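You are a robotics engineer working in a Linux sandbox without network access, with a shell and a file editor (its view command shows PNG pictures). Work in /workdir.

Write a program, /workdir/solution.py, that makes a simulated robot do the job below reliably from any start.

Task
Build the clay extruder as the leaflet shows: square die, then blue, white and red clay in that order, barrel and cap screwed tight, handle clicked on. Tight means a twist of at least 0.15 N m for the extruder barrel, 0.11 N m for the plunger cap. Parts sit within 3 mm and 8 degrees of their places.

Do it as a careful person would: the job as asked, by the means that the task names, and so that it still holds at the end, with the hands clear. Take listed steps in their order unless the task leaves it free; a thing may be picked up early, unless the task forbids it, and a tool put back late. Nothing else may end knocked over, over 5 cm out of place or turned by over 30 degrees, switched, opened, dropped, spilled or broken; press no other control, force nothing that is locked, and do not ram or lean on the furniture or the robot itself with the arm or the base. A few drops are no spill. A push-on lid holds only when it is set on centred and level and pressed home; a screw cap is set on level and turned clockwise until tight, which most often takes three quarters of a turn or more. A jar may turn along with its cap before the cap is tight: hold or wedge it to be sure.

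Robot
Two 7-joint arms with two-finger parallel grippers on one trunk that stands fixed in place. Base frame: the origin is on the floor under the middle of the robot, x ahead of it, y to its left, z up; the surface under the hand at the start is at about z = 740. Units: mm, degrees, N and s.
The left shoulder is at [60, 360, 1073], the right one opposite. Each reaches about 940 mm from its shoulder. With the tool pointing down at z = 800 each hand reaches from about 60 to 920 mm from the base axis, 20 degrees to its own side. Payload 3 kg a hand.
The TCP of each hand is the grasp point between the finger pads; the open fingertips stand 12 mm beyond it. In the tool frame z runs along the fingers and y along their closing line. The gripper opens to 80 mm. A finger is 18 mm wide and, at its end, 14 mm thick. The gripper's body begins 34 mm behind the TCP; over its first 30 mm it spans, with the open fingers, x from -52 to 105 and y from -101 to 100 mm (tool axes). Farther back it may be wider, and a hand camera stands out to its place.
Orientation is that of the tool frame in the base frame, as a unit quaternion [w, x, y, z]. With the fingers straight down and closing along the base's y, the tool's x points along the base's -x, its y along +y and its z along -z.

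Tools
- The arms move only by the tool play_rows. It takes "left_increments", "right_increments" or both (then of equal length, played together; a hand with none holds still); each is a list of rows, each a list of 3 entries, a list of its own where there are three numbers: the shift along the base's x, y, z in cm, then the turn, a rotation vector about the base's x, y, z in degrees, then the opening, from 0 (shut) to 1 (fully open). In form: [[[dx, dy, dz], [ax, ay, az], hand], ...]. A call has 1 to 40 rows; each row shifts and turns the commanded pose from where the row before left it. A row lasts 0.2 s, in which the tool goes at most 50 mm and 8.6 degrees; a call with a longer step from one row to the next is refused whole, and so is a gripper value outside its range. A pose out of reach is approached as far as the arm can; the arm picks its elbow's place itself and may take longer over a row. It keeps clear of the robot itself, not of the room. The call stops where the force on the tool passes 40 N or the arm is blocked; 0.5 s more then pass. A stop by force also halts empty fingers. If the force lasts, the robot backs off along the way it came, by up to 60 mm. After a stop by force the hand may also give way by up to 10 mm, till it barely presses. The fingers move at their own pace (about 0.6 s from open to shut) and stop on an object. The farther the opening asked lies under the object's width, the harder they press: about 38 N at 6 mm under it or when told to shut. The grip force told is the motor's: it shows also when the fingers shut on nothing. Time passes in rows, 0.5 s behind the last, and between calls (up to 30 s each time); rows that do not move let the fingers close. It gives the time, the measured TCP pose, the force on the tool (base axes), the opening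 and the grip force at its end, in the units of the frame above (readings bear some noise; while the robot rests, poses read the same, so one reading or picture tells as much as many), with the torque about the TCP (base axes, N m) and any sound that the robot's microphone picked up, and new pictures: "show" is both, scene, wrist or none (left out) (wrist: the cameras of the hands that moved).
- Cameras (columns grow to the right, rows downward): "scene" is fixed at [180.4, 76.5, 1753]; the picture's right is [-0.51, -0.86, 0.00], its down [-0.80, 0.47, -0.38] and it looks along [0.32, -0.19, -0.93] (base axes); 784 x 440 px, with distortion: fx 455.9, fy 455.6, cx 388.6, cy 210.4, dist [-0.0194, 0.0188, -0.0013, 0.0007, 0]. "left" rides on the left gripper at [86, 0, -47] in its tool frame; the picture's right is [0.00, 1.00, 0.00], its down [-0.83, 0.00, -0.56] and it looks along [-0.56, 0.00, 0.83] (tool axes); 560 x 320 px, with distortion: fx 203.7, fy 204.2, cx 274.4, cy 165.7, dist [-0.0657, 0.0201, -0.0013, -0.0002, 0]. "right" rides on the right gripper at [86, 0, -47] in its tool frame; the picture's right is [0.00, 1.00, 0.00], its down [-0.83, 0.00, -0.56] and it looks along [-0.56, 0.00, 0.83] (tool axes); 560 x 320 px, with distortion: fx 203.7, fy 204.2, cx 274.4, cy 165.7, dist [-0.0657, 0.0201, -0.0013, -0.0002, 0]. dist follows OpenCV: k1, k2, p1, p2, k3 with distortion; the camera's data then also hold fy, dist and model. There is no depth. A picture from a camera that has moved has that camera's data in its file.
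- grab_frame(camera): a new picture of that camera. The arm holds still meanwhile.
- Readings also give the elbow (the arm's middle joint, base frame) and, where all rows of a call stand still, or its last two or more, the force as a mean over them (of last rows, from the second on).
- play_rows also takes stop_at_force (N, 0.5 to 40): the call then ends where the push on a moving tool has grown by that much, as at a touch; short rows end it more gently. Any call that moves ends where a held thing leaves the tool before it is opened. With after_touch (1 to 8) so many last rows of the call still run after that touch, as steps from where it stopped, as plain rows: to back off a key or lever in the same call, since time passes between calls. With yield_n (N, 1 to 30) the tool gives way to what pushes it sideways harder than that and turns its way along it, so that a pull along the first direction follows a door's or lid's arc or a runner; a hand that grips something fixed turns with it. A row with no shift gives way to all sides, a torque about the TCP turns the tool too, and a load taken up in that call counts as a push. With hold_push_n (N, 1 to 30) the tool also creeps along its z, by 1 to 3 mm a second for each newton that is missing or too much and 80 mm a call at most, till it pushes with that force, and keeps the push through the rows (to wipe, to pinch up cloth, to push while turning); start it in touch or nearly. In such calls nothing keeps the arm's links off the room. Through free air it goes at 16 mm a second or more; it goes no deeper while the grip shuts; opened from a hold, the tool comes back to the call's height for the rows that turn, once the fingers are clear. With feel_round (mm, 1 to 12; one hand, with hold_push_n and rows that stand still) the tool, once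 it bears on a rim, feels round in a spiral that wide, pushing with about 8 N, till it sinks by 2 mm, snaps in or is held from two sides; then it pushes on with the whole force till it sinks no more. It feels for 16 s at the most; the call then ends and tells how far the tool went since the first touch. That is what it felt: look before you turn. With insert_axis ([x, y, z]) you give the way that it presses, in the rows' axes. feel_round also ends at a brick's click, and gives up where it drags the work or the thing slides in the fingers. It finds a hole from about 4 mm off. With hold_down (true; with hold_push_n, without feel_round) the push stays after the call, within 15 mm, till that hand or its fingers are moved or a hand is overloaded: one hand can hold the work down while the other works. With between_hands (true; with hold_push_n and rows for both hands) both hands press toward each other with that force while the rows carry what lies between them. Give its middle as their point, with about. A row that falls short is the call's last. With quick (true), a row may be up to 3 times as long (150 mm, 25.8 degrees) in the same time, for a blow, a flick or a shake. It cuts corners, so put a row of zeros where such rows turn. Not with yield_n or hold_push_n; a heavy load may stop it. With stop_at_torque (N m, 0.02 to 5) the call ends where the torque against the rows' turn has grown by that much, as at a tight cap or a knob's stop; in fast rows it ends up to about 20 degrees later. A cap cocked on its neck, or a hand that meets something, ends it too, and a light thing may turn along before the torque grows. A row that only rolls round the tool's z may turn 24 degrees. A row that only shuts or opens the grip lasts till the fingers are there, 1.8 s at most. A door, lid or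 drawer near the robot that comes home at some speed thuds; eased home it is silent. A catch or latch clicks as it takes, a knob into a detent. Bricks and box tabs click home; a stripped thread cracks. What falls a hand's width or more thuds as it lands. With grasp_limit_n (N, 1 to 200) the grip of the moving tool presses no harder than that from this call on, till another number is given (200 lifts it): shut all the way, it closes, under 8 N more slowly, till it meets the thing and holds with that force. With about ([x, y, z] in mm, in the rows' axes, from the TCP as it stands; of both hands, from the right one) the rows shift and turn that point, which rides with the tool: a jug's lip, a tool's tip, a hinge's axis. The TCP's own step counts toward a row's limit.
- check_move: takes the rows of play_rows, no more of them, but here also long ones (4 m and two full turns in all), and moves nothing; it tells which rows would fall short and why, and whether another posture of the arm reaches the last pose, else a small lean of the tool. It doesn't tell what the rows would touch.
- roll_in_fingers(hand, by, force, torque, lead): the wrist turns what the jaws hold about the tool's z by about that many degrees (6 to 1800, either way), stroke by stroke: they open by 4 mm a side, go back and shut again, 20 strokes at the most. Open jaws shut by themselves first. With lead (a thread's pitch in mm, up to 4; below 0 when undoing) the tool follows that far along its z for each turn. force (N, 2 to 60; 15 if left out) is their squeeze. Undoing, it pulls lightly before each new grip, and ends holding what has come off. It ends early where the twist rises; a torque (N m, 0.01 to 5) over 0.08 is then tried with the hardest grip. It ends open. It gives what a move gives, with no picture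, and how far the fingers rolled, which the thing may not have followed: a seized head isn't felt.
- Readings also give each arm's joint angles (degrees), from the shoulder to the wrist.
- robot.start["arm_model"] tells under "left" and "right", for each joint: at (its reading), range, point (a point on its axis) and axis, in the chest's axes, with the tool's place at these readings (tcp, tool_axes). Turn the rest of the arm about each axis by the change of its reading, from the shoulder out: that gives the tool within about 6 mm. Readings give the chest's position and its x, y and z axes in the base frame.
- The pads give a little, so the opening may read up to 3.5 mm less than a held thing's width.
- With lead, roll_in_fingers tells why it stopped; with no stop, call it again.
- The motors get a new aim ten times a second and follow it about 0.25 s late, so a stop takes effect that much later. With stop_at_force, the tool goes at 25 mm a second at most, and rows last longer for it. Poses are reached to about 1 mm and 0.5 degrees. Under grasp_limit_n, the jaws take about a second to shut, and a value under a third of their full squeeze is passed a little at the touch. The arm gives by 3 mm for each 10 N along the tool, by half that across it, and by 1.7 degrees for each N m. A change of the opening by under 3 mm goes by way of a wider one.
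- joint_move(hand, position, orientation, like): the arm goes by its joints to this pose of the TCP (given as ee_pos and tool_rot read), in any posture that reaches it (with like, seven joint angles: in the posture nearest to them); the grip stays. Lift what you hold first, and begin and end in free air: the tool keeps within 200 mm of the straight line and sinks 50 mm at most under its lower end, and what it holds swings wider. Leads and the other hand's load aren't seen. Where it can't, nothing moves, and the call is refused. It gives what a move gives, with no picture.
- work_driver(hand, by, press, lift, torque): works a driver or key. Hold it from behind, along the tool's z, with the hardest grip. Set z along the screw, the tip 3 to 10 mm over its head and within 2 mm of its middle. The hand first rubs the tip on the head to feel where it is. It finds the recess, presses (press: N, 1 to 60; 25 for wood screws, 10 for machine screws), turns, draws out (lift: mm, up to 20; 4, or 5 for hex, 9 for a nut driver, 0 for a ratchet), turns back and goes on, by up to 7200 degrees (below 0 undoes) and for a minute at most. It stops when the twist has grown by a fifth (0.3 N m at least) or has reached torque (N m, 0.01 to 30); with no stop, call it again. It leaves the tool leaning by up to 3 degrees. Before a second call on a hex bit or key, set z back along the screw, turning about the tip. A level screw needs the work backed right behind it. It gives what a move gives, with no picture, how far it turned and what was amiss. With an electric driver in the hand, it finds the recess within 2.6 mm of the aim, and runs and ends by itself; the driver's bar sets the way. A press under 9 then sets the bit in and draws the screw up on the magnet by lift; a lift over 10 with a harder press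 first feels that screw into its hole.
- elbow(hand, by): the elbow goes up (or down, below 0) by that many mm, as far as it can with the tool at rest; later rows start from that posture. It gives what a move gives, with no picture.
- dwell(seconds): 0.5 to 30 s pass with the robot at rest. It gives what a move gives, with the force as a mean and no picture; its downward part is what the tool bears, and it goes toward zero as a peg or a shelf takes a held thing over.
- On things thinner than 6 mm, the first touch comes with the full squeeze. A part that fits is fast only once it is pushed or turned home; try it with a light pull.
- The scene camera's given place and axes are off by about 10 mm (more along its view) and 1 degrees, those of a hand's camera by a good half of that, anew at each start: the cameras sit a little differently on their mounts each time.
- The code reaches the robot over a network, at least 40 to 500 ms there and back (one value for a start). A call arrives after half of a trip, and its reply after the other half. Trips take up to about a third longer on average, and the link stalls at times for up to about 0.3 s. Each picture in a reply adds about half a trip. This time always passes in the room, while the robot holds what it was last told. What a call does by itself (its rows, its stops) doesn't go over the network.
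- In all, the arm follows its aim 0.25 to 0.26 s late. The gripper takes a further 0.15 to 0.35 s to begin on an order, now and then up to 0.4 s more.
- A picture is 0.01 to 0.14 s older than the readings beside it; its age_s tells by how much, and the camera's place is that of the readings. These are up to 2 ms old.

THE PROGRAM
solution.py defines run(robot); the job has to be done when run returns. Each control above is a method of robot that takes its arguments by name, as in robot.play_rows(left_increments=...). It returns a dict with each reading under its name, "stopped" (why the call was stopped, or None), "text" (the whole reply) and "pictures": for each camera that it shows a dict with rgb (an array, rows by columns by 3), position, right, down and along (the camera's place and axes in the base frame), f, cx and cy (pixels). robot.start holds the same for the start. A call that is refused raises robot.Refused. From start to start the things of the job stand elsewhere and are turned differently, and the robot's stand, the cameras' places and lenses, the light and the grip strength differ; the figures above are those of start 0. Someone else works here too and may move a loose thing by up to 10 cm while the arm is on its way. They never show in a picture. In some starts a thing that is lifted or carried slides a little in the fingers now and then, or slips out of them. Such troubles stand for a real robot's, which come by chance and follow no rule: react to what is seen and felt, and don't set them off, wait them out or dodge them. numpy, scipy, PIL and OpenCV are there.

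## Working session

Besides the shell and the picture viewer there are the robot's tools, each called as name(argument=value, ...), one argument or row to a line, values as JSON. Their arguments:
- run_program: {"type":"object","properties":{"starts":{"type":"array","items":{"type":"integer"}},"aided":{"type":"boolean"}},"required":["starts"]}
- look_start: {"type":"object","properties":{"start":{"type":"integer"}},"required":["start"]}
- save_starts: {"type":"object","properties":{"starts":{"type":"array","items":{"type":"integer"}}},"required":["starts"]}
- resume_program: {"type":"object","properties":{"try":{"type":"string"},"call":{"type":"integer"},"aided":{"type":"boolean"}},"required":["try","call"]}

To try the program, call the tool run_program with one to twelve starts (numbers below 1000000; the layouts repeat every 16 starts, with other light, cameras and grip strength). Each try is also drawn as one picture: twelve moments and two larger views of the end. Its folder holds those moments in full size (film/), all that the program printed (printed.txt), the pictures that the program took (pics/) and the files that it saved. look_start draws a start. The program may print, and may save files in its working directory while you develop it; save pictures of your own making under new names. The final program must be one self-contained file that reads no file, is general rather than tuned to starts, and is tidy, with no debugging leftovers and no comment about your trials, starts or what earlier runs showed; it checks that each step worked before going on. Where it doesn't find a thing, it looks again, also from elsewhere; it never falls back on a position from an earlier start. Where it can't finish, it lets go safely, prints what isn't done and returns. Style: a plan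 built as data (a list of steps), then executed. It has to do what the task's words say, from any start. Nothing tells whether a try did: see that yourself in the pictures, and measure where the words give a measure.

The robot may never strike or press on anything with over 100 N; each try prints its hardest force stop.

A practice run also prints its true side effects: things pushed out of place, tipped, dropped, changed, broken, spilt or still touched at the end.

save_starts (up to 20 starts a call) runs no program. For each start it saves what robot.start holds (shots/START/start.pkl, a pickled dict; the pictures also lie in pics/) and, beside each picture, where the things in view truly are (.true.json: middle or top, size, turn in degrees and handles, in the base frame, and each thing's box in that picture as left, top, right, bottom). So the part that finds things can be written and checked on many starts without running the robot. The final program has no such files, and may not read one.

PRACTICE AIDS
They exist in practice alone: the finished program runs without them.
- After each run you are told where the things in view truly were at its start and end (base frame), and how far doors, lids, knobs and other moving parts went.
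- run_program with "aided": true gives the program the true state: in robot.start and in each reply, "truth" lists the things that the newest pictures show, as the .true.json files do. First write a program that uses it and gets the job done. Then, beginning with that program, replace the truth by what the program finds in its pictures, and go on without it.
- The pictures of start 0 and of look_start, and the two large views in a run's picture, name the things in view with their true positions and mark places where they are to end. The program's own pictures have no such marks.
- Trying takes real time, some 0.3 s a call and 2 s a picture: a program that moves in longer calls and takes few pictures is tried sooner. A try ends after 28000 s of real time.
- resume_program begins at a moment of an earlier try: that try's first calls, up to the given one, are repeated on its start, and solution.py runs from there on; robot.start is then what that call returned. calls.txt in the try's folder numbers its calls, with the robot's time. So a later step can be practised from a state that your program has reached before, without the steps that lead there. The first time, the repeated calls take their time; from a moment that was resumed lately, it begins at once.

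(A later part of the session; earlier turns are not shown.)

```bash
cd /workdir && cat src/c_sight.py src/d_find.py
```

```text
# ---------------------------------------------------------------------------- seeing

def neutral(a, b):
    return ramp(a, -0.48, -0.36) * ramp(a, 0.06, -0.03) * ramp(b, 0.06, 0.16) * ramp(b, 0.65, 0.5)


# How well a pixel fits a colour, from its log lightness, red/green and blue/green against the wood's.
COLOURS = {
    'wood': lambda l, a, b: ramp(abs(a - 0.02), 0.22, 0.13) * ramp(b, 0.2, 0.11) * ramp(b, -0.4, -0.25),
    'blue': lambda l, a, b: ramp(b, 0.45, 0.7) * ramp(a, -0.1, -0.3) * ramp(a + b, -0.05, 0.12),
    'red': lambda l, a, b: ramp(a, 0.3, 0.6),
    'teal': lambda l, a, b: ramp(a, -0.4, -0.75) * ramp(b, 0.02, 0.14) * ramp(b, 0.65, 0.45),
    'green': lambda l, a, b: ramp(a, -0.3, -0.65) * ramp(b, 0.24, 0.1) * ramp(b, -0.4, -0.22),
    'brass': lambda l, a, b: ramp(b, -0.14, -0.36) * ramp(a, -0.3, -0.15) * ramp(a, 0.45, 0.3),
    'white': lambda l, a, b: neutral(a, b) * ramp(l, -0.6, 0.5),
    'black': lambda l, a, b: neutral(a, np.maximum(b, 0.16)) * ramp(l, -0.35, -0.8),
    'dark': lambda l, a, b: neutral(a, b) * ramp(l, 0.1, -0.2),
    'steel': lambda l, a, b: neutral(a, b),
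    'paper': lambda l, a, b: neutral(a, b) * ramp(l, -0.6, -0.3),
}


class View:
    """One picture of a hand's camera, undistorted.

    fix, shared by all pictures of that camera, corrects its given place (3), axes (3),
    focal length in percent (1) and centre (2).
    """

    def __init__(self, picture, tool, opening, fix):
        self.tool, self.fix = tool, fix
        self.given = np.eye(4)
        self.given[:3] = np.transpose([picture[key] for key in ('right', 'down', 'along', 'position')])
        self.focal = np.array([picture['f'], picture.get('fy', picture['f'])])
        self.centre = np.array([picture['cx'], picture['cy']])
        lens = np.array([[self.focal[0], 0, self.centre[0]], [0, self.focal[1], self.centre[1]], [0, 0, 1]])
        rgb = np.asarray(picture['rgb'], np.float32)
        self.size = rgb.shape[1::-1]
        source = cv2.initUndistortRectifyMap(lens, np.asarray(picture['dist'], float), None, lens,
                                             self.size, cv2.CV_32FC1)
        self.rgb = cv2.remap(rgb, *source, cv2.INTER_LANCZOS4, borderMode=cv2.BORDER_REPLICATE).clip(0, 255)
        self.lab = cv2.GaussianBlur(cv2.cvtColor(self.rgb / 255, cv2.COLOR_RGB2Lab), (0, 0), 0.6)
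        self.fingers = finger(opening + 1, 1) + finger(opening + 1, -1)
        self.free = np.zeros(rgb.shape[:2], np.float32)
        self.free[2:-2, 2:-2] = 1
        for piece in self.fingers:
            corners = cv2.convexHull(self.project(apply(tool, piece.corners)).round().astype(np.int32))
            cv2.fillConvexPoly(self.free, corners, 0)
            cv2.polylines(self.free, [corners], True, 0, 9)
        r, g, b = np.moveaxis(np.log(cv2.GaussianBlur(self.rgb, (0, 0), 0.8) + 6), -1, 0)
        tones = np.stack([(r + g + b) / 3, r - g, b - g], -1)
        wood = (abs(tones[..., 1] - 0.22) < 0.2) & (abs(tones[..., 2] + 0.48) < 0.24)
        self.tones = tones - np.median(tones[wood] if wood.sum() > 500 else tones.reshape(-1, 3), axis=0)

    def frame(self, fix=None):
        fix = self.fix if fix is None else fix
        return self.given @ pose(fix[:3], fix[3:6])

    @property
    def eye(self):
        return self.frame()[:3, 3]

    def matrix(self, fix=None):
        fix = self.fix if fix is None else fix
        lens = np.eye(3)
        lens[[0, 1], [0, 1]] = self.focal * (1 + fix[6] / 100)
        lens[:2, 2] = self.centre + fix[7:9]
        return lens @ inv(self.frame(fix))[:3]

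    def project(self, points, fix=None):
        matrix = self.matrix(fix)
        scaled = points @ matrix[:, :3].T + matrix[:, 3]
        return scaled[..., :2] / np.maximum(scaled[..., 2:], 1.0)

    def inside(self, pixels, border=4):
        return ((pixels > border) & (pixels < np.subtract(self.size, border + 1))).all(-1)

    def likeness(self, colour):
        return COLOURS[colour](*np.moveaxis(self.tones, -1, 0)).astype(np.float32)


def sample(image, pixels):
    pixels = np.atleast_2d(pixels).astype(np.float32)
    shaped = pixels if pixels.ndim == 3 else pixels[None]
    values = cv2.remap(image, shaped[..., 0], shaped[..., 1], cv2.INTER_CUBIC, borderMode=cv2.BORDER_REPLICATE)
    return values if pixels.ndim == 3 else values[0]


class Chart:
    """A square grid over the table; its arrays are indexed by y, then x."""

    def __init__(self, low, high, pitch):
        self.low, self.pitch = np.array(low, float), pitch
        self.size = tuple(int(n) for n in np.ceil((np.array(high) - self.low) / pitch))

    def cells(self, points):
        return np.rint((points[..., :2] - self.low) / self.pitch).astype(np.int32)

    def point(self, column, row):
        return self.low + self.pitch * np.array([column, row])

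    def read(self, array, points):
        cells = self.cells(points)
        return array[cells[..., 1].clip(0, self.size[1] - 1), cells[..., 0].clip(0, self.size[0] - 1)]

    def layer(self, views, images, height):
        """The mean of what the views show on a level plane, and how much of it they see."""
        plane = np.array([[self.pitch, 0, self.low[0]], [0, self.pitch, self.low[1]], [0, 0, height], [0, 0, 1]])
        columns, rows = np.arange(self.size[0])[None], np.arange(self.size[1])[:, None]
        total = np.zeros(self.size[::-1] + (2,), np.float32)
        for view, image in zip(views, images):
            warp = view.matrix() @ plane
            seen = cv2.warpPerspective(np.dstack([image * view.free, view.free]), warp, self.size,
                                       flags=cv2.INTER_LINEAR | cv2.WARP_INVERSE_MAP)
            depth = warp[2, 0] * columns + warp[2, 1] * rows + warp[2, 2]
            x, y, z = view.eye - (*self.low, height)
            squared = (columns * self.pitch - x) ** 2 + (rows * self.pitch - y) ** 2 + z * z
            total += seen * ((depth > 20) * np.minimum(300 ** 2 / squared, 1.0))[..., None].astype(np.float32)
        return total[..., 0] / (total[..., 1] + 0.02), total[..., 1]


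def matches(views, chart, template, yaws, count, spacing=20):
    """Best (score, x, y, yaw) of a template: a list of (colour, weight, points on one level)."""
    layers = {}
    for colour, _, points in template:
        if (colour, points[0, 2]) not in layers:
            images = [view.likeness(colour) for view in views]
            layers[colour, points[0, 2]] = chart.layer(views, images, points[0, 2])[0]
    half = int(max(norm(points[:, :2], axis=1).max() for _, _, points in template) / chart.pitch) + 2
    scores = []
    for yaw in yaws:
        kernels = {key: np.zeros((2 * half + 1,) * 2, np.float32) for key in layers}
        for colour, weight, points in template:
            cells = np.rint(apply(spin(yaw), points) / chart.pitch).astype(int) + half
            np.add.at(kernels[colour, points[0, 2]], (cells[:, 1], cells[:, 0]), weight / len(points))
        scores.append(sum(cv2.filter2D(layers[key], -1, kernels[key], borderType=cv2.BORDER_CONSTANT)
                          for key in layers))
    best, which, found = np.max(scores, 0), np.argmax(scores, 0), []
    for _ in range(count):
        _, score, _, (column, row) = cv2.minMaxLoc(best)
        found.append((score, *chart.point(column, row), yaws[which[row, column]]))
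        cv2.circle(best, (column, row), int(spacing / chart.pitch), -9, -1)
    return found


def outline(pieces, place, view, blockers=()):
    """A thing's visible edges: points in its own frame, outward normals in the picture, piece numbers.

    blockers are (pieces, pose) of whatever else may stand in the way.
    """
    eye, found = apply(inv(place), view.eye), []
    for number, piece in enumerate(pieces):
        pixels = view.project(apply(place, piece.corners))
        if abs(pixels).max() > 3000:
            continue
        order = cv2.convexHull(pixels.astype(np.float32), returnPoints=False)[:, 0]
        order = np.r_[order, order[0]]
        sides = np.diff(pixels[order], axis=0)
        lengths = np.r_[0, np.cumsum(norm(sides, axis=1))]
        count = int(np.clip(lengths[-1] / 1.5, 16, 120))
        along = (np.arange(count) + 0.5) * lengths[-1] / count
        points = np.transpose([np.interp(along, lengths, piece.corners[order, k]) for k in range(3)])
        normals = sides[np.searchsorted(lengths, along) - 1] @ [[0, -1], [1, 0]]
        normals /= norm(normals, axis=1)[:, None] + 1e-9
        spots = view.project(apply(place, points))
        normals *= np.sign(((spots - pixels.mean(0)) * normals).sum())
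        keep = view.inside(spots)
        for other in pieces:
            if other is not piece and not other.flat:
                blends = not piece.flat and piece.colour is not None and other.colour == piece.colour
                keep &= ~other.cuts(eye, points, -0.3, 9 if blends else 1)
        for others, where in [(view.fingers, view.tool), *blockers]:
            back = inv(where)
            for other in others:
                if not other.flat:
                    keep &= ~other.cuts(apply(back, view.eye), apply(back @ place, points), 0.5)
        found.append((points[keep], normals[keep], np.full(keep.sum(), number)))
    if not found:
        return np.zeros((0, 3)), np.zeros((0, 2)), np.zeros(0, int)
    return tuple(np.concatenate(column) for column in zip(*found))


def nearest_edges(view, pixels, normals, reach):
    """How far along each normal the clearest edge lies, and whether there is one."""
    steps = np.arange(-reach - 0.75, reach + 0.76, 0.25)
    profile = sample(view.lab, pixels[:, None] + steps[:, None] * normals[:, None])
    slope = norm((profile[:, 4:] - profile[:, :-4]) * (1, 1.5, 1.5), axis=2)
    steps = steps[2:-2]
    peaks = (slope[:, 1:-1] >= slope[:, :-2]) & (slope[:, 1:-1] > slope[:, 2:])
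    best = (peaks * slope[:, 1:-1] * np.exp(-0.5 * (steps[1:-1] / reach) ** 2)).argmax(1) + 1
    rows = np.arange(len(best))
    before, at, after = (slope[rows, best + k] for k in (-1, 0, 1))
    offset = steps[best] + 0.125 * np.clip((before - after) / (before - 2 * at + after - 1e-9), -1, 1)
    return offset, peaks[rows, best - 1] * ramp(at, 1.5, 4.0)


def fit_edges(pieces, views, model, start, spread, reaches, blockers=(), usual=None):
    """Adjusts numbers till a thing's edges lie on those in the pictures.

    model(numbers, view) gives the thing's pose and the camera's fix; spread tells how far each
    number may stray from its usual value, or else from its start.
    Gives the numbers and, view by view, which edge points fit.
    """
    numbers = np.array(start, float)
    usual = numbers if usual is None else usual

    def measure(reach):
        measured = []
        for view in views:
            place, fix = model(numbers, view)
            points, normals, _ = outline(pieces, place, view, blockers)
            if len(points) > 5:
                pixels = view.project(apply(place, points), fix)
                offset, weight = nearest_edges(view, pixels, normals, reach)
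                measured.append((view, points, normals, (pixels * normals).sum(1) + offset, weight, offset))
        return measured

    def errors(values):
        result = [0.3 * (values - usual) / spread]
        for view, points, normals, targets, weight, _ in edges:
            place, fix = model(values, view)
            error = (view.project(apply(place, points), fix) * normals).sum(1) - targets
            result.append(weight * soft * np.sign(error) * np.sqrt(np.log1p((error / soft) ** 2)))
        return np.concatenate(result)

    for reach in reaches:
        edges, soft = measure(reach), reach / 3
        numbers = least_squares(errors, numbers, x_scale=spread, max_nfev=12).x
    return numbers, {view: weight * ramp(abs(offset), 1.0, 0.5) for view, *_, weight, offset in measure(1.5)}


# ---------------------------------------------------------------------------- finding things

TABLE_CHART = ((230, -680), (1150, 560))
TABLE_GUESS = 740.0
SWEEP_HEIGHT = 1045.0
UNKNOWN_HEIGHT = 45.0  # allowed for whatever lies on the table and is not recognised


def level(xs, ys, height, pitch=4):
    return np.array(list(product(np.arange(xs[0], xs[1] + 0.1, pitch), np.arange(ys[0], ys[1] + 0.1, pitch), [height])))


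def fit_stand(views, stand, fixes, reaches):
    """Fits the stand and the fixes of the cameras to its edges. Gives its pose and how well it fits."""
    camera_spread = [6, 6, 10, 0.5, 0.5, 0.5, 0.3, 0.3, 0.3]
    slots = {id(fix): slice(4 + 9 * k, 13 + 9 * k) for k, fix in enumerate(fixes)}

    def model(numbers, view):
        return pose(numbers[:3], numbers[3] * Z), numbers[slots[id(view.fix)]]

    start = np.concatenate([stand[:3, 3], [bearing(stand[:, 0])], *fixes])
    usual = np.r_[start[:2], TABLE_GUESS, start[3], np.zeros(9 * len(fixes))]
    numbers, fits = fit_edges([PLATE] + RIM, views, model, start, np.r_[20, 20, 0.1, 10, camera_spread * len(fixes)],
                              reaches, [(STAND_BODY, stand)], usual)
    for fix in fixes:
        fix[:] = numbers[slots[id(fix)]]
    return pose(numbers[:3], numbers[3] * Z), np.concatenate([[0], *fits.values()]).mean()


def spot_stand(views, table):
    """The stand's rough pose: a dark square plate on the wood, with a post on the far side of its cup."""
    plate, around = level((-40, 50), (-45, 45), table + 4, 5), level((-55, 65), (-60, 60), table + 4, 5)
    around = around[(abs(around[:, :2] - (5, 0)) > 54).any(1)]
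    template = [('dark', 1, plate), ('dark', -1, around)]
    score, x, y, yaw = matches(views, Chart(*TABLE_CHART, 3), template, np.arange(-42, 43, 3), 1)[0]
    return pose((x, y, table), yaw * Z), score


def spot_wall(views, stand):
    """The y at which the wood ends on the right."""
    chart = Chart((stand[0, 3] - 200, -760), (stand[0, 3] + 150, -480), 2)
    warmth = chart.layer(views, [view.tones @ np.float32([0.3, 1, -1]) for view in views], stand[2, 3])[0]
    profile = np.median(warmth, axis=1)
    return chart.point(0, np.argmax(profile[6:] - profile[:-6]) + 3)[1]


def spot_leaflets(views, table):
    """Poses of the leaflets' lower edges; each is a sheet of 420 by 300 mm that leans back."""
    template = [('paper', 0.25, level((0.58 * up,) * 2, (-200, 200), table + up, 5)) for up in (15, 60, 130, 220)]
    template += [('wood', 0.5, level((-20, -8), (-210, 210), table, 4)),
                 ('wood', 0.25, np.vstack([level((0, 20), (s * 226 - 6, s * 226 + 6), table) for s in (-1, 1)]))]
    found = matches(views, Chart(*TABLE_CHART, 4), template, np.arange(-40, 41, 2), 3, 330)
    return [fit_leaflet(views, pose((x, y, table), yaw * Z)) for score, x, y, yaw in found if score > 1.3]


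def fit_leaflet(views, guess):
    def model(numbers, view):
        return nudged(guess, (*numbers[:2], 0), numbers[2] * Z), view.fix
    fits = [fit_edges(LEAFLET, views, model, (0, 0, yaw), np.array([20, 20, 10]), (8, 4, 2)) for yaw in (-6, 0, 6)]
    numbers, _ = max(fits, key=lambda fit: np.concatenate([[0], *fit[1].values()]).mean())
    return model(numbers, views[0])[0]



def spot_tile(views, table):
    """The pose of the grey tile, in a list that is empty if there is none."""
    around = level((-48, 48), (-106, 106), table + 6)
    template = [('steel', 1, level((-34, 34), (-92, 92), table + 6)),
                ('wood', 1, around[(abs(around[:, :2]) > (41, 99)).any(1)])]
    found = matches(views, Chart(*TABLE_CHART, 3), template, np.arange(-90, 90, 2), 1)
    return [pose((x, y, table), yaw * Z) for score, x, y, yaw in found if score > 1.5]


def part_template(part, place):
    """Level slices through a part: its colours within, and the lack of them all round."""
    corners = apply(place, part.corners)
    low, high, template = corners[:, 2].min(), corners[:, 2].max(), []
    reach = norm(corners[:, :2], axis=1).max() + 10
    for height in np.arange(low + min(17, 0.9 * (high - low)) if tilt(place) < 45 else low + 13, high, 28):
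        points = level((-reach, reach), (-reach, reach), height, 2)
        for colour in {piece.colour for piece in part.solid}:
            within = np.any([p.holds(apply(inv(place), points)) for p in part.solid if p.colour == colour], 0)
            if within.sum() > 4:
                gap = cKDTree(points[within]).query(points)[0]
                template += [(colour, 1, points[within]), (colour, -1, points[(gap > 5) & (gap < 10)])]
    return [(colour, 2 * weight / len(template), points) for colour, weight, points in template]


def spot_part(part, views, chart, table, count):
    """Poses in which the part may be resting, going by its colours."""
    found = []
    for stance, period in part.stances:
        stance = raised(stance, table)
        yaws = np.arange(0, period, 10) if period else [0]
        found += [(score, pose((x, y, 0), yaw * Z) @ stance)
                  for score, x, y, yaw in matches(views, chart, part_template(part, stance), yaws, count)]
    best = max(score for score, _ in found)
    return [place for score, place in found if score > max(0.4 * best, 0.08)]


def nearest_views(views, point, count=6):
    showing = [view for view in views
               if view.inside(pixel := view.project(point), 12) and sample(view.free, pixel) > 0.5]
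    return sorted(showing, key=lambda view: norm(view.eye - point))[:count]


def agreement(part, views, place, blockers=()):
    """From 0 to 1, how well the part's edges and colours show at that pose; 0 if it would be hidden."""
    scores = []
    for view in views:
        points, normals, numbers = outline(part.pieces, place, view, blockers)
        if len(points) >= 10:
            pixels = view.project(apply(place, points))
            offset, weight = nearest_edges(view, pixels, normals, 2)
            tones = sample(view.tones, pixels - 2 * normals).T
            colour = np.mean([COLOURS[piece.colour](*tones[:, numbers == k]).mean()
                              for k, piece in enumerate(part.pieces) if piece.colour and (numbers == k).any()] or [0])
            scores.append((np.mean(weight * ramp(abs(offset), 1.1, 0.5)), colour))
    if not scores:
        return 0.0
    edges, colour = np.mean(scores, 0)
    return edges * ramp(colour, 0, 0.3)


def fit_part(part, views, place, spread, reaches, blockers=()):
    """The part's pose after a fit of its shift and its turn."""
    def model(numbers, view):
        return nudged(place, numbers[:3], numbers[3:], part.middle), view.fix
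    numbers = fit_edges(part.pieces, views, model, np.zeros(6), np.array(spread), reaches, blockers)[0]
    return nudged(place, numbers[:3], numbers[3:], part.middle)


def measure_part(part, views, guess, table, blockers=()):
    """The pose of a resting part near a guess, and how well the views agree with it."""
    views = nearest_views(views, apply(guess, part.middle))
    place = fit_part(part, views, guess, (5, 5, 5, 10, 10, 10), (4, 2.5, 1.5), blockers)
    lean = min((tilt(stance) for stance, _ in part.stances), key=lambda lean: abs(lean - tilt(place)))
    if abs(lean - tilt(place)) < 8:
        axis = (spin(bearing(place[:, 2])) @ pose(turn=lean * Y))[:3, 2]
        place = nudged(place, turn=swing(place[:3, 2], axis), pivot=part.middle)
        gaps = table + GROUNDS - apply(place, part.corners)[:, 2].min()
        gap = gaps[abs(gaps).argmin()]
        place = max((raised(place, gap * (abs(gap) < 3)) @ spin(yaw) for yaw in np.arange(0, part.period or 1, 10)),
                    key=lambda turned: agreement(part, views, turned, blockers))
        place = fit_part(part, views, place, (3, 3, 0.05, 0.01, 0.01, 10), (2, 1.5), blockers)
    return place, agreement(part, views, place, blockers)


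def measure_held(part, view, held):
    """The pose of a part in the fingers, between which it may have slid and turned."""
    pad = apply(inv(held), 3 * Z)

    def model(numbers, _):
        return view.tool @ nudged(held, numbers[:3], numbers[3:], pad), view.fix

    def fitted(start):
        spread = np.array([2, 0.3, 2, 0.3, 2, 0.3])
        numbers = fit_edges(part.pieces, [view], model, start, spread, (3, 2, 1.5))[0]
        return agreement(part, [view], model(numbers, view)[0]), numbers

    score, numbers = fitted(np.zeros(6))
    return nudged(held, numbers[:3], numbers[3:], pad), score
```

```bash
cd /workdir && cat src/e_motion.py src/f_cell.py
```

```text
# ---------------------------------------------------------------------------- moving

FULL_OPENING = 80.0
HAND_POINTS = np.vstack([
    lattice((-19, 19), (-101, 101), (-35, -35), 17), lattice((-27, 27), (-101, 101), (-62, -90), 17),
    lattice((-53, -28), (-20, 20), (-85, -45), 14),                                    # plug
    lattice((74, 92), (-22, 22), (-84, -45), 15), lattice((106, 106), (-22, 22), (-84, -62), 15),    # camera
    lattice((45, 60), (-10, 10), (-80, -58), 15),                                      # its stalk
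    lattice((-80, -25), (-75, 75), (-150, -105), 17), circle(48, -100, 18), circle(50, -150, 18),
    circle(55, -200, 18)])
UPRIGHT = np.array([0, 15, 0, 110, 0, 55, 0.0])
BALL = np.vstack([circle(np.sin(a), -np.cos(a), max(1, int(20 * np.sin(a)))) for a in np.radians([0, 20, 40, 60, 85])])


def finger_points(opening):
    points = np.vstack([lattice((-9, 9), (0, 14), (12, 12), 3.5), lattice((-9, 9), (0, 15), (-6, 3), 5),
                        lattice((-10, 10), (5, 23), (-15, -15), 5), lattice((-11, 11), (8, 30), (-25, -25), 5)])
    points[:, 1] += opening / 2
    return np.vstack([points, points * (1, -1, 1)])


def carried(tools, points):
    return points @ tools[:, :3, :3].transpose(0, 2, 1) + tools[:, None, :3, 3]


class Relief:
    """The heights of all that stands on the table, grown by a narrow, a middling and a wide margin."""
    chart = Chart(*TABLE_CHART, 2)

    def __init__(self, ground, backdrop, wall, things):
        self.wall = wall
        self.heights = np.full(backdrop.shape, ground, np.float32)
        for pieces, place in things:
            for piece in pieces:
                corners, layer = apply(place, piece.corners), np.zeros_like(self.heights)
                cv2.fillConvexPoly(layer, cv2.convexHull(self.chart.cells(corners)), float(corners[:, 2].max()))
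                np.maximum(self.heights, layer, out=self.heights)
        self.own = self.heights
        everything = np.maximum(self.heights, backdrop)
        self.heights = np.where(backdrop > ground + UNKNOWN_HEIGHT + 1, everything, self.heights)
        self.for_fingers = np.dstack([self.grown(self.heights, margin) + 1.5 for margin in (2, 6, 12)])
        self.for_body = np.dstack([self.grown(everything, margin) + lift for margin, lift in ((12, 6), (20, 8), (32, 9))])

    def grown(self, heights, margin):
        size = 2 * int(margin / self.chart.pitch) + 1
        return cv2.dilate(heights, cv2.getStructuringElement(cv2.MORPH_ELLIPSE, (size, size)))

    def room(self, fingers, body, headroom=0.0):
        """For each set of points, how many of the three margins it keeps."""
        def above(layers, points):
            return (points[..., 2:] > self.chart.read(layers, points) + headroom).all(1)
        off_the_wall = body[..., 1].min(1)[:, None] > self.wall + np.array([12, 20, 32])
        return (above(self.for_fingers, fingers) & above(self.for_body, body) & off_the_wall).sum(1)


class Linkage:
    """An arm's kinematics, for many postures at once."""

    def __init__(self, start, side):
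        model = start['arm_model'][side]
        chest = np.eye(4)
        chest[:3] = np.c_[np.transpose(start['chest axes']), start['chest position']]
        self.at, self.range = np.array(model['at']), np.array(model['range'])
        self.points, self.axes = apply(chest, model['point']), np.array(model['axis']) @ chest[:3, :3].T
        self.axes /= norm(self.axes, axis=1, keepdims=True)
        self.tool = np.eye(4)
        self.tool[:3] = np.c_[chest[:3, :3] @ np.transpose(model['tool_axes']), apply(chest, model['tcp'])]
        self.screws = np.zeros((7, 4, 4))
        for screw, point, axis in zip(self.screws, self.points, self.axes):
            screw[:3] = np.c_[np.cross(np.eye(3), axis), np.cross(point, axis)]
        self.inward = -np.sign(self.points[0, 1] * self.axes[5, 1])

    def frames(self, joints):
        """The tool's poses, and the joints' points and axes."""
        moved, points, axes = np.tile(np.eye(4), (len(joints), 1, 1)), [], []
        for angle, screw, point, axis in zip(np.radians(joints - self.at).T, self.screws, self.points, self.axes):
            points.append(moved[:, :3, :3] @ point + moved[:, :3, 3])
            axes.append(moved[:, :3, :3] @ axis)
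            angle = angle[:, None, None]
            moved = moved @ (np.eye(4) + np.sin(angle) * screw + (1 - np.cos(angle)) * screw @ screw)
        return moved @ self.tool, np.stack(points, 1), np.stack(axes, 1)

    def solve(self, tools, start=UPRIGHT):
        """Joint angles for the poses, with the third one kept: at 0 the elbow is upright. NaN out of reach."""
        joints, used = np.tile(np.array(start, float), (len(tools), 1)), [0, 1, 3, 4, 5]
        for _ in range(16):
            now, points, axes = self.frames(joints)
            miss = np.c_[(tools - now)[:, :3, 3] / 300, (tools - now)[:, :3, 2]]
            rates = np.concatenate([np.cross(axes, now[:, None, :3, 3] - points) / 300,
                                    np.cross(axes, now[:, None, :3, 2])], 2)[:, used]
            step = np.linalg.solve(rates @ rates.transpose(0, 2, 1) + 1e-3 * np.eye(5), rates @ miss[..., None])[..., 0]
            joints[:, used] += np.degrees(step) / np.maximum(1, abs(step).max(1, keepdims=True) / 0.4)
        now, _, axes = self.frames(joints)
        roll = np.arctan2((np.cross(now[:, :3, 0], tools[:, :3, 0]) * axes[:, 6]).sum(1),
                          (now[:, :3, 0] * tools[:, :3, 0]).sum(1))
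        middle = self.range[6].mean()
        joints[:, 6] = middle + wrapped(joints[:, 6] + np.degrees(roll) - middle)
        joints[norm(miss, axis=1) > 0.005] = np.nan
        return joints

    def strain(self, joints, relief, opening, headroom=0.0, load=None):
        """How awkward each posture is: infinite where a joint is near its end or something is in the way."""
        cost, reached = np.full(len(joints), np.inf), ~np.isnan(joints).any(1)
        joints = joints[reached]
        tools, points, axes = self.frames(joints)
        wrist, inner, forearm = points[:, 5], self.inward * axes[:, 5], -axes[:, 4]
        balls = [(wrist, 52), (wrist + 80 * inner, 50), (wrist + 80 * inner + 80 * forearm, 45),
                 (wrist + 40 * inner + 160 * forearm, 55), (wrist + 240 * forearm, 60), (points[:, 3], 130)]
        body = [carried(tools, HAND_POINTS)] + [centre[:, None] + radius * BALL for centre, radius in balls]
        fingers = [carried(tools, finger_points(opening))]
        if load is not None:
            body.append(carried(tools, load))
        room = relief.room(np.concatenate(fingers, 1), np.concatenate(body, 1), headroom)
        lean = np.degrees(np.arccos(np.clip(-tools[:, 2, 2], -1, 1)))
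        # Left of each limit: the joints' ends, the stretched elbow, and a sideways lean on a straight wrist.
        spare = np.c_[np.minimum(joints - self.range[:, 0], self.range[:, 1] - joints) - 7, joints[:, 3] - 38,
                      np.maximum(abs(joints[:, 5]) - 12, 20 - abs(joints[:, 4])), 100 - abs(joints[:, 4]), 52 - lean]
        cost[reached] = np.where(spare.min(1) > 0, np.array([np.inf, 5, 1.5, 0])[room] + (lean / 20) ** 1.5
                                 + 2 * ramp(spare[:, :9], 20, 0).sum(1), np.inf)
        return cost

    def postures(self, tools, relief, opening, headroom=0.0):
        """For each pose the least awkward posture, with the elbow upright or to a side, and its strain."""
        best, least = np.tile(UPRIGHT, (len(tools), 1)), np.full(len(tools), np.inf)
        open_ones = tools[:, 2, 2] < -0.6
        hands = [carried(tools[open_ones], points) for points in (finger_points(opening), HAND_POINTS)]
        open_ones[open_ones.copy()] = relief.room(*hands, headroom) > 0
        for third in (0, -22, 22):
            chosen = np.flatnonzero(open_ones & (least > 3))
            joints = self.solve(tools[chosen], UPRIGHT + third * np.eye(7)[2])
            cost = self.strain(joints, relief, opening, headroom) + abs(third) / 12
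            better = cost < least[chosen]
            best[chosen[better]], least[chosen[better]] = joints[better], cost[better]
        return best, least


class Arm:
    """One arm with its hand and camera. readings is shared between the arms."""

    def __init__(self, robot, side, readings):
        self.robot, self.side, self.readings = robot, side, readings
        self.linkage = Linkage(robot.start, side)
        self.opening = FULL_OPENING
        self.part = self.held = None       # what it holds, and that part's pose in the tool's frame
        self.fix = np.zeros(9)
        self.mount = inv(self.tool) @ View(robot.start['pictures'][side], self.tool, FULL_OPENING, self.fix).given

    def read(self, name):
        return np.array(self.readings[f'{self.side}_{name}'], float)

    @property
    def tool(self):
        w, x, y, z = self.read('tool_rot')
        return pose(self.read('ee_pos'), Rotation.from_quat([x, y, z, w]).as_rotvec(degrees=True))

    @property
    def width(self):
        return float(self.read('grip_width'))

    def picture(self):
        return View(self.robot.grab_frame(camera=self.side)['pictures'][self.side], self.tool, self.width, self.fix)

    def strain(self, tools, relief, opening, headroom=0.0):
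        return self.linkage.postures(np.array(tools), relief, opening, headroom)[1]

    def route(self, goal, relief):
        """A free way to the goal: how far to rise, and postures to swing through, the last one over the goal."""
        tool, joints = self.tool, self.read('joint angles')
        heights = np.arange(min(tool[2, 3], goal[2, 3]), max(tool[2, 3], goal[2, 3], 1090) + 30, 15)
        rises, sinks = np.maximum(heights - tool[2, 3], 0), np.maximum(heights - goal[2, 3], 0)
        starts = self.linkage.solve(np.array([raised(tool, rise) for rise in rises]), joints)
        starts[:, 6] = joints[6] + wrapped(starts[:, 6] - joints[6])
        posture = self.linkage.postures(goal[None], relief, self.opening)[0][0]
        ends = self.linkage.solve(np.array([raised(goal, sink) for sink in sinks]), posture)
        load = apply(self.held, self.part.corners[::6]) if self.part else None
        for arch, k in product((0, 10, 25), range(len(heights))):
            corners = [starts[k], (starts[k] + ends[k]) / 2 - arch * np.eye(7)[1], ends[k]]
            if np.isnan(corners).any():
                continue
            way = np.vstack([np.linspace(a, b, int(abs((b - a) * (3, 3, 2, 3, 1, 1, 0.6)).max() / 2.5) + 2)
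                             for a, b in zip(corners, corners[1:])])
            cost = self.linkage.strain(way, relief, max(self.opening, self.width), 10, load)
            leaving = np.arange(len(way)) < (len(way) / 4 if rises[k] > 100 else 0)
            if np.isfinite(cost[~(leaving & np.logical_and.accumulate(np.isinf(cost)))]).all():
                return rises[k], corners[1:] if arch else corners[2:], sinks[k]
        return None

    def call(self, control, **arguments):
        reply = getattr(self.robot, control)(**arguments)
        self.readings.update(reply)
        if self.part and self.width < 4:
            name, self.part = self.part.name, None
            raise Failed(f'the {name} slipped out of the fingers')
        return reply

    def play(self, tools, **options):
        rows = [[((b - a)[:3, 3] / 10).tolist(), turn_between(a, b).tolist(), self.opening / FULL_OPENING]
                for a, b in zip([self.tool, *tools], tools)]
        return self.call('play_rows', **{f'{self.side}_increments': rows}, **options)

    def glide(self, goal, step=10.0, **options):
        """Goes straight to a pose nearby."""
        start = self.tool
        shift, turn = (goal - start)[:3, 3], turn_between(start, goal)
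        count = int(max(1, min(40, np.ceil(norm(shift) / step)), np.ceil(norm(turn) / 6)))
        return self.play([nudged(start, shift * k / count, turn * k / count) for k in range(1, count + 1)], **options)

    def swing(self, tool, joints):
        x, y, z, w = Rotation.from_matrix(tool[:3, :3]).as_quat()
        return self.call('joint_move', hand=self.side, position=tool[:3, 3].tolist(), orientation=[w, x, y, z],
                         like=joints.tolist())

    def follow(self, goal, rise, postures, sink):
        def check(reply):
            if reply['stopped']:
                raise Failed(f"the {self.side} arm was stopped: {reply['stopped']}")
        if rise > 2 or not self.part and abs(self.width - self.opening) > 3:
            check(self.glide(raised(self.tool, rise), 25))
        for joints in postures[:-1]:
            check(self.swing(self.linkage.frames(joints[None])[0][0], joints))
        check(self.swing(raised(goal, sink), postures[-1]))
        if sink > 2:
            check(self.glide(goal, 20))
        if norm((goal - self.tool)[:3, 3]) > 8 or norm(turn_between(self.tool, goal)) > 4:
            raise Failed(f'the {self.side} arm fell short')

    def settle(self, goal, tolerance, point=(0, 0, 0)):
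        """Trims the pose till that point of the tool is right: the joints stick by about a millimetre."""
        for _ in range(8):
            tool = self.tool
            miss, turn = apply(goal, point) - apply(tool, point), turn_between(tool, goal)
            if norm(miss[:2]) < tolerance and abs(miss[2]) < 2 * tolerance and norm(turn) < 1:
                return
            self.glide(nudged(tool, 0.8 * miss, 0.7 * turn, point))

    def lower(self, goal, point=(0, 0, 0), touch=4):
        """Takes that point of the tool down in short, corrected steps. Tells whether it met something."""
        idle = self.read('force')[2]
        for _ in range(25):
            tool = self.tool
            miss = apply(goal, point) - apply(tool, point)
            if miss[2] > -0.6:
                break
            step = nudged(tool, (*0.8 * miss[:2], max(miss[2], -2.5)), 0.5 * turn_between(tool, goal), point)
            if self.glide(step, stop_at_force=touch)['stopped'] or self.read('force')[2] > idle + touch:
                return True
        return False

    def set_opening(self, opening, squeeze=200):
        self.opening = min(opening, FULL_OPENING)
        self.play([self.tool] * 3, grasp_limit_n=squeeze)

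    def let_go(self):
        self.part = None
        self.set_opening(self.width + 17)


# ---------------------------------------------------------------------------- the workplace

GLIMPSED, SEEN, CLEAR = 0.4, 0.5, 0.7  # grades of agreement between a part's pose and pictures


class Workplace:
    """What is known of the table, and the ways to look at it and to move over it."""

    def __init__(self, robot):
        readings = dict(robot.start)
        self.robot, self.arms = robot, [Arm(robot, side, readings) for side in ('right', 'left')]
        self.table, self.wall = TABLE_GUESS, -525.0
        self.backdrop = np.full(Relief.chart.size[::-1], SWEEP_HEIGHT - 35, np.float32)
        self.stand = self.bare = None
        self.fixtures = {}     # name -> (pieces, pose) of the things that are not to be picked up
        self.places = {}       # loose part -> its pose
        self.last_seen = {}    # loose part whose pose isn't known -> a point near which it was

    def things(self, without=None):
        return [*self.fixtures.values()] + [(p.pieces, place) for p, place in self.places.items() if p is not without]

    def relief(self, without=None, more=()):
        return Relief(self.table, self.backdrop, self.wall, self.things(without) + list(more))

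    def cautious_relief(self):
        """Allows for the tallest of the parts to stand anywhere."""
        return self.relief(more=[([block((-2e3, 2e3), (-2e3, 2e3), (0, 120))], pose(self.table * Z))])

    def map_table(self, views):
        """Maps the bare wood and the wall, and bounds the heights of leaflets and things unknown."""
        chart = Relief.chart
        wood, seen = chart.layer(views, [view.likeness('wood') for view in views], self.table)
        self.bare, self.wall = (wood > 0.6) & (seen > 0.1), spot_wall(views, self.stand)
        known = self.relief().grown(self.relief().own, 24) > self.table
        self.backdrop = np.where((wood > 0.3) | known, self.table, self.table + UNKNOWN_HEIGHT).astype(np.float32)
        grid = np.stack(np.meshgrid(*[np.arange(n) for n in chart.size]), -1) * chart.pitch + chart.low
        for leaflet in spot_leaflets(views, self.table):
            back, side = np.moveaxis((grid - leaflet[:2, 3]) @ leaflet[:2, :2], -1, 0)
            sheet = np.where((abs(side) < 220) & (back < 200), self.table + np.minimum(1.8 * (back + 6), 275), 0)
            np.maximum(self.backdrop, sheet, out=self.backdrop)

    def go(self, arm, goals, relief):
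        """Goes to the first of the poses to which there is a free way, the other arm being out of it."""
        for other in self.arms:
            if other is not arm:
                self.park(other)
        self.travel(arm, goals, relief)

    def travel(self, arm, goals, relief):
        for goal in goals:
            route = arm.route(goal, relief)
            if route:
                with suppress(self.robot.Refused):
                    return arm.follow(goal, *route)
        raise NoWay(f'no free way for the {arm.side} arm')

    def park(self, arm):
        home = pose((430, 0.97 * arm.linkage.points[0, 1], 1080)) @ DOWN
        if norm((arm.tool - home)[:3, 3]) > 10:
            self.travel(arm, [home], self.relief(arm.part))

    def look(self, arm, target, yaw=0, pitch=0, distance=150, relief=None, unlike=None, overhead=False):
        """A picture of the target, from the free viewpoint that is nearest to the one wished for.

        With unlike, an earlier view, the new one is from another direction; overhead, from straight above.
        """
        relief = relief or self.relief()
        options = np.array(list(product(np.arange(-180, 180, 20), (-34, -17, 0, 15, 30, 45), (1, 1.2, 1.5, 2, 2.6))))
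        tools = np.array([facing(yaw + a, b) for a, b, _ in options])
        cameras = tools @ arm.mount @ pose(arm.fix[:3])
        sights = np.tile(Z, (len(tools), 1)) if overhead else -cameras[:, :3, 2]
        tools[:, :3, 3] = target + sights * distance * options[:, 2:] - cameras[:, :3, 3]
        cost = (arm.strain(tools, relief, FULL_OPENING, 15) / 2 + abs(options[:, 0]) / 40
                + abs(options[:, 1] - pitch) / 12 + 5 * (options[:, 2] - 1))
        lines = target + sights[:, None] * np.arange(25, distance, 5)[:, None]
        cost += 8 * (lines[..., 2] < relief.chart.read(relief.for_fingers[..., 1], lines)).any(1)
        cost[overhead & (options[:, 1] > -10)] = np.inf
        if unlike:
            cost += 6 * ramp(np.degrees(np.arccos(np.clip(sights @ unit(unlike.eye - target), -1, 1))), 40, 15)
        arm.opening = FULL_OPENING
        self.go(arm, [tools[k] for k in np.argsort(cost)[:25] if cost[k] < np.inf], relief)
        return arm.picture()

    def survey(self):
        """Pictures of the whole table from high over it."""
        right, left = self.arms
        line, relief, views = [(440, -20), (600, -15), (740, 0)], self.relief(), []
        for arm, y, spots in ((right, -340, line), (right, -110, line[::-1]), (left, 140, line[::-1])):
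            arm.opening = FULL_OPENING
            for x, pitch in spots:
                self.go(arm, [pose((x, y, SWEEP_HEIGHT)) @ facing(0, pitch)], relief)
                views.append(arm.picture())
        return views

    def measure_stand(self, views):
        """Finds the stand and, from close pictures of it, where each hand's camera truly sits."""
        fixes = [arm.fix for arm in self.arms]
        self.stand, score = spot_stand(views, self.table)
        if score < 0.35:
            raise Failed('the stand is not in sight')
        self.stand, _ = fit_stand(views, self.stand, fixes, (5, 4, 3, 2))
        self.map_table(views)
        relief, close = self.cautious_relief(), []
        for arm in self.arms[::-1]:
            middle = bearing(self.stand[:3, 3] - arm.linkage.points[0]) - 45 * np.sign(arm.linkage.points[0, 1])
            for yaw, pitch, distance in ((120, 0, 190), (60, -34, 210), (0, 15, 220), (-60, -17, 190), (-120, 0, 190)):
                close.append(self.look(arm, apply(self.stand, 50 * Z), middle + yaw, pitch, distance, relief))
                self.stand, _ = fit_stand(views + close, self.stand, fixes, (6, 3))
        self.stand, fit = fit_stand(views + close, self.stand, fixes, (3, 2, 1.5, 1.5))
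        if fit < 0.6:
            raise Failed('the stand does not show clearly')
        self.fixtures['stand'] = [PLATE] + STAND_BODY, self.stand
        return close

    def spot(self, part, views, around=None, reach=0):
        """Where the views show the part, the likeliest first: anywhere, or within reach of a point."""
        chart = Chart(*TABLE_CHART, 2) if around is None else Chart(around[:2] - reach, around[:2] + reach, 2)
        found = []
        for guess in spot_part(part, views, chart, self.table, 2 if 0 < reach < 100 else 6):
            middle = apply(guess, part.middle)
            if middle[1] > self.wall and Relief.chart.read(self.backdrop, middle) < self.table + 100:
                found.append(measure_part(part, views, guess, self.table, self.blockers(part)))
        return sorted(found, key=lambda option: -option[1])

    def blockers(self, part):
        """The tall things that may hide a part."""
        return [thing for thing in self.things(part) if thing[0] is not BOARD and thing[0] is not TILE]

    def note(self, part, place):
        """Records a part's pose, and from the parts on its pegs the board's."""
        self.places[part] = place
        if all(part in self.places for part in BOARD_PEGS):
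            span = self.places[BARREL][:3, 3] - self.places[DIE][:3, 3]
            usual = BOARD_PEGS[BARREL] - BOARD_PEGS[DIE]
            if abs(norm(span) - norm(usual)) < 10:
                board = pose(self.places[BARREL][:3, 3], (bearing(span) - bearing(usual)) * Z)
                self.fixtures['board'] = BOARD, board @ pose(-BOARD_PEGS[BARREL])

    def take_stock(self):
        """Finds the stand and every part."""
        views = self.survey()
        views += self.measure_stand(views)
        self.map_table(views)
        for tile in spot_tile(views, self.table):
            self.fixtures['tile'] = TILE, tile
        for part in PARTS:
            for place, score in self.spot(part, views)[:1]:
                if score > GLIMPSED:
                    self.note(part, place)
        self.map_table(views)
        for part in PARTS:
            if part not in self.places:
                self.locate(part)

    def nearest_arm(self, point):
        return min(self.arms, key=lambda arm: norm(point - arm.linkage.points[0]) + 60 * (arm.side == 'left'))

    def examine(self, part, guess, arm=None):
        """Measures the part in two close pictures. Gives them, or nothing if it isn't there."""
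        middle, distance = apply(guess, part.middle), 135 + part.length / 2
        arm, relief = arm or self.nearest_arm(middle), self.relief(part, [(part.pieces, guess)])
        views = [self.look(arm, middle, 50, -17, distance, relief)]
        views.append(self.look(arm, middle, -50, -17, distance, relief, unlike=views[0]))
        found = [measure_part(part, views, guess, self.table, self.blockers(part))]
        if found[0][1] < CLEAR:
            found += self.spot(part, views, middle, 50)
        place, score = max(found, key=lambda option: option[1])
        debug('examine', part.name, apply(place, part.middle).round(1), round(tilt(place)), round(score, 2))
        if score < SEEN:
            return []
        self.note(part, place)
        return views

    def guesses(self, part):
        """Where the part may be: as last seen, then as seen from round that place, then anywhere."""
        if part in self.places:
            yield self.places[part]
            self.last_seen[part] = self.places.pop(part)[:3, 3]
        if part in self.last_seen:
            point, relief = np.r_[self.last_seen[part][:2], self.table], self.cautious_relief()
            views = [self.look(self.nearest_arm(point), point, yaw, -17, 290, relief) for yaw in (80, 0, -80)]
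            yield from [place for place, score in self.spot(part, views, point, 220)[:2] if score > GLIMPSED]
        yield from [place for place, score in self.spot(part, self.survey())[:4] if score > GLIMPSED / 2]

    def locate(self, part):
        """Finds the part and measures it. Gives the close pictures of it."""
        for guess in self.guesses(part):
            with suppress(Failed):
                if views := self.examine(part, guess):
                    return views
        raise Failed(f'the {part.name} is nowhere to be seen')
```

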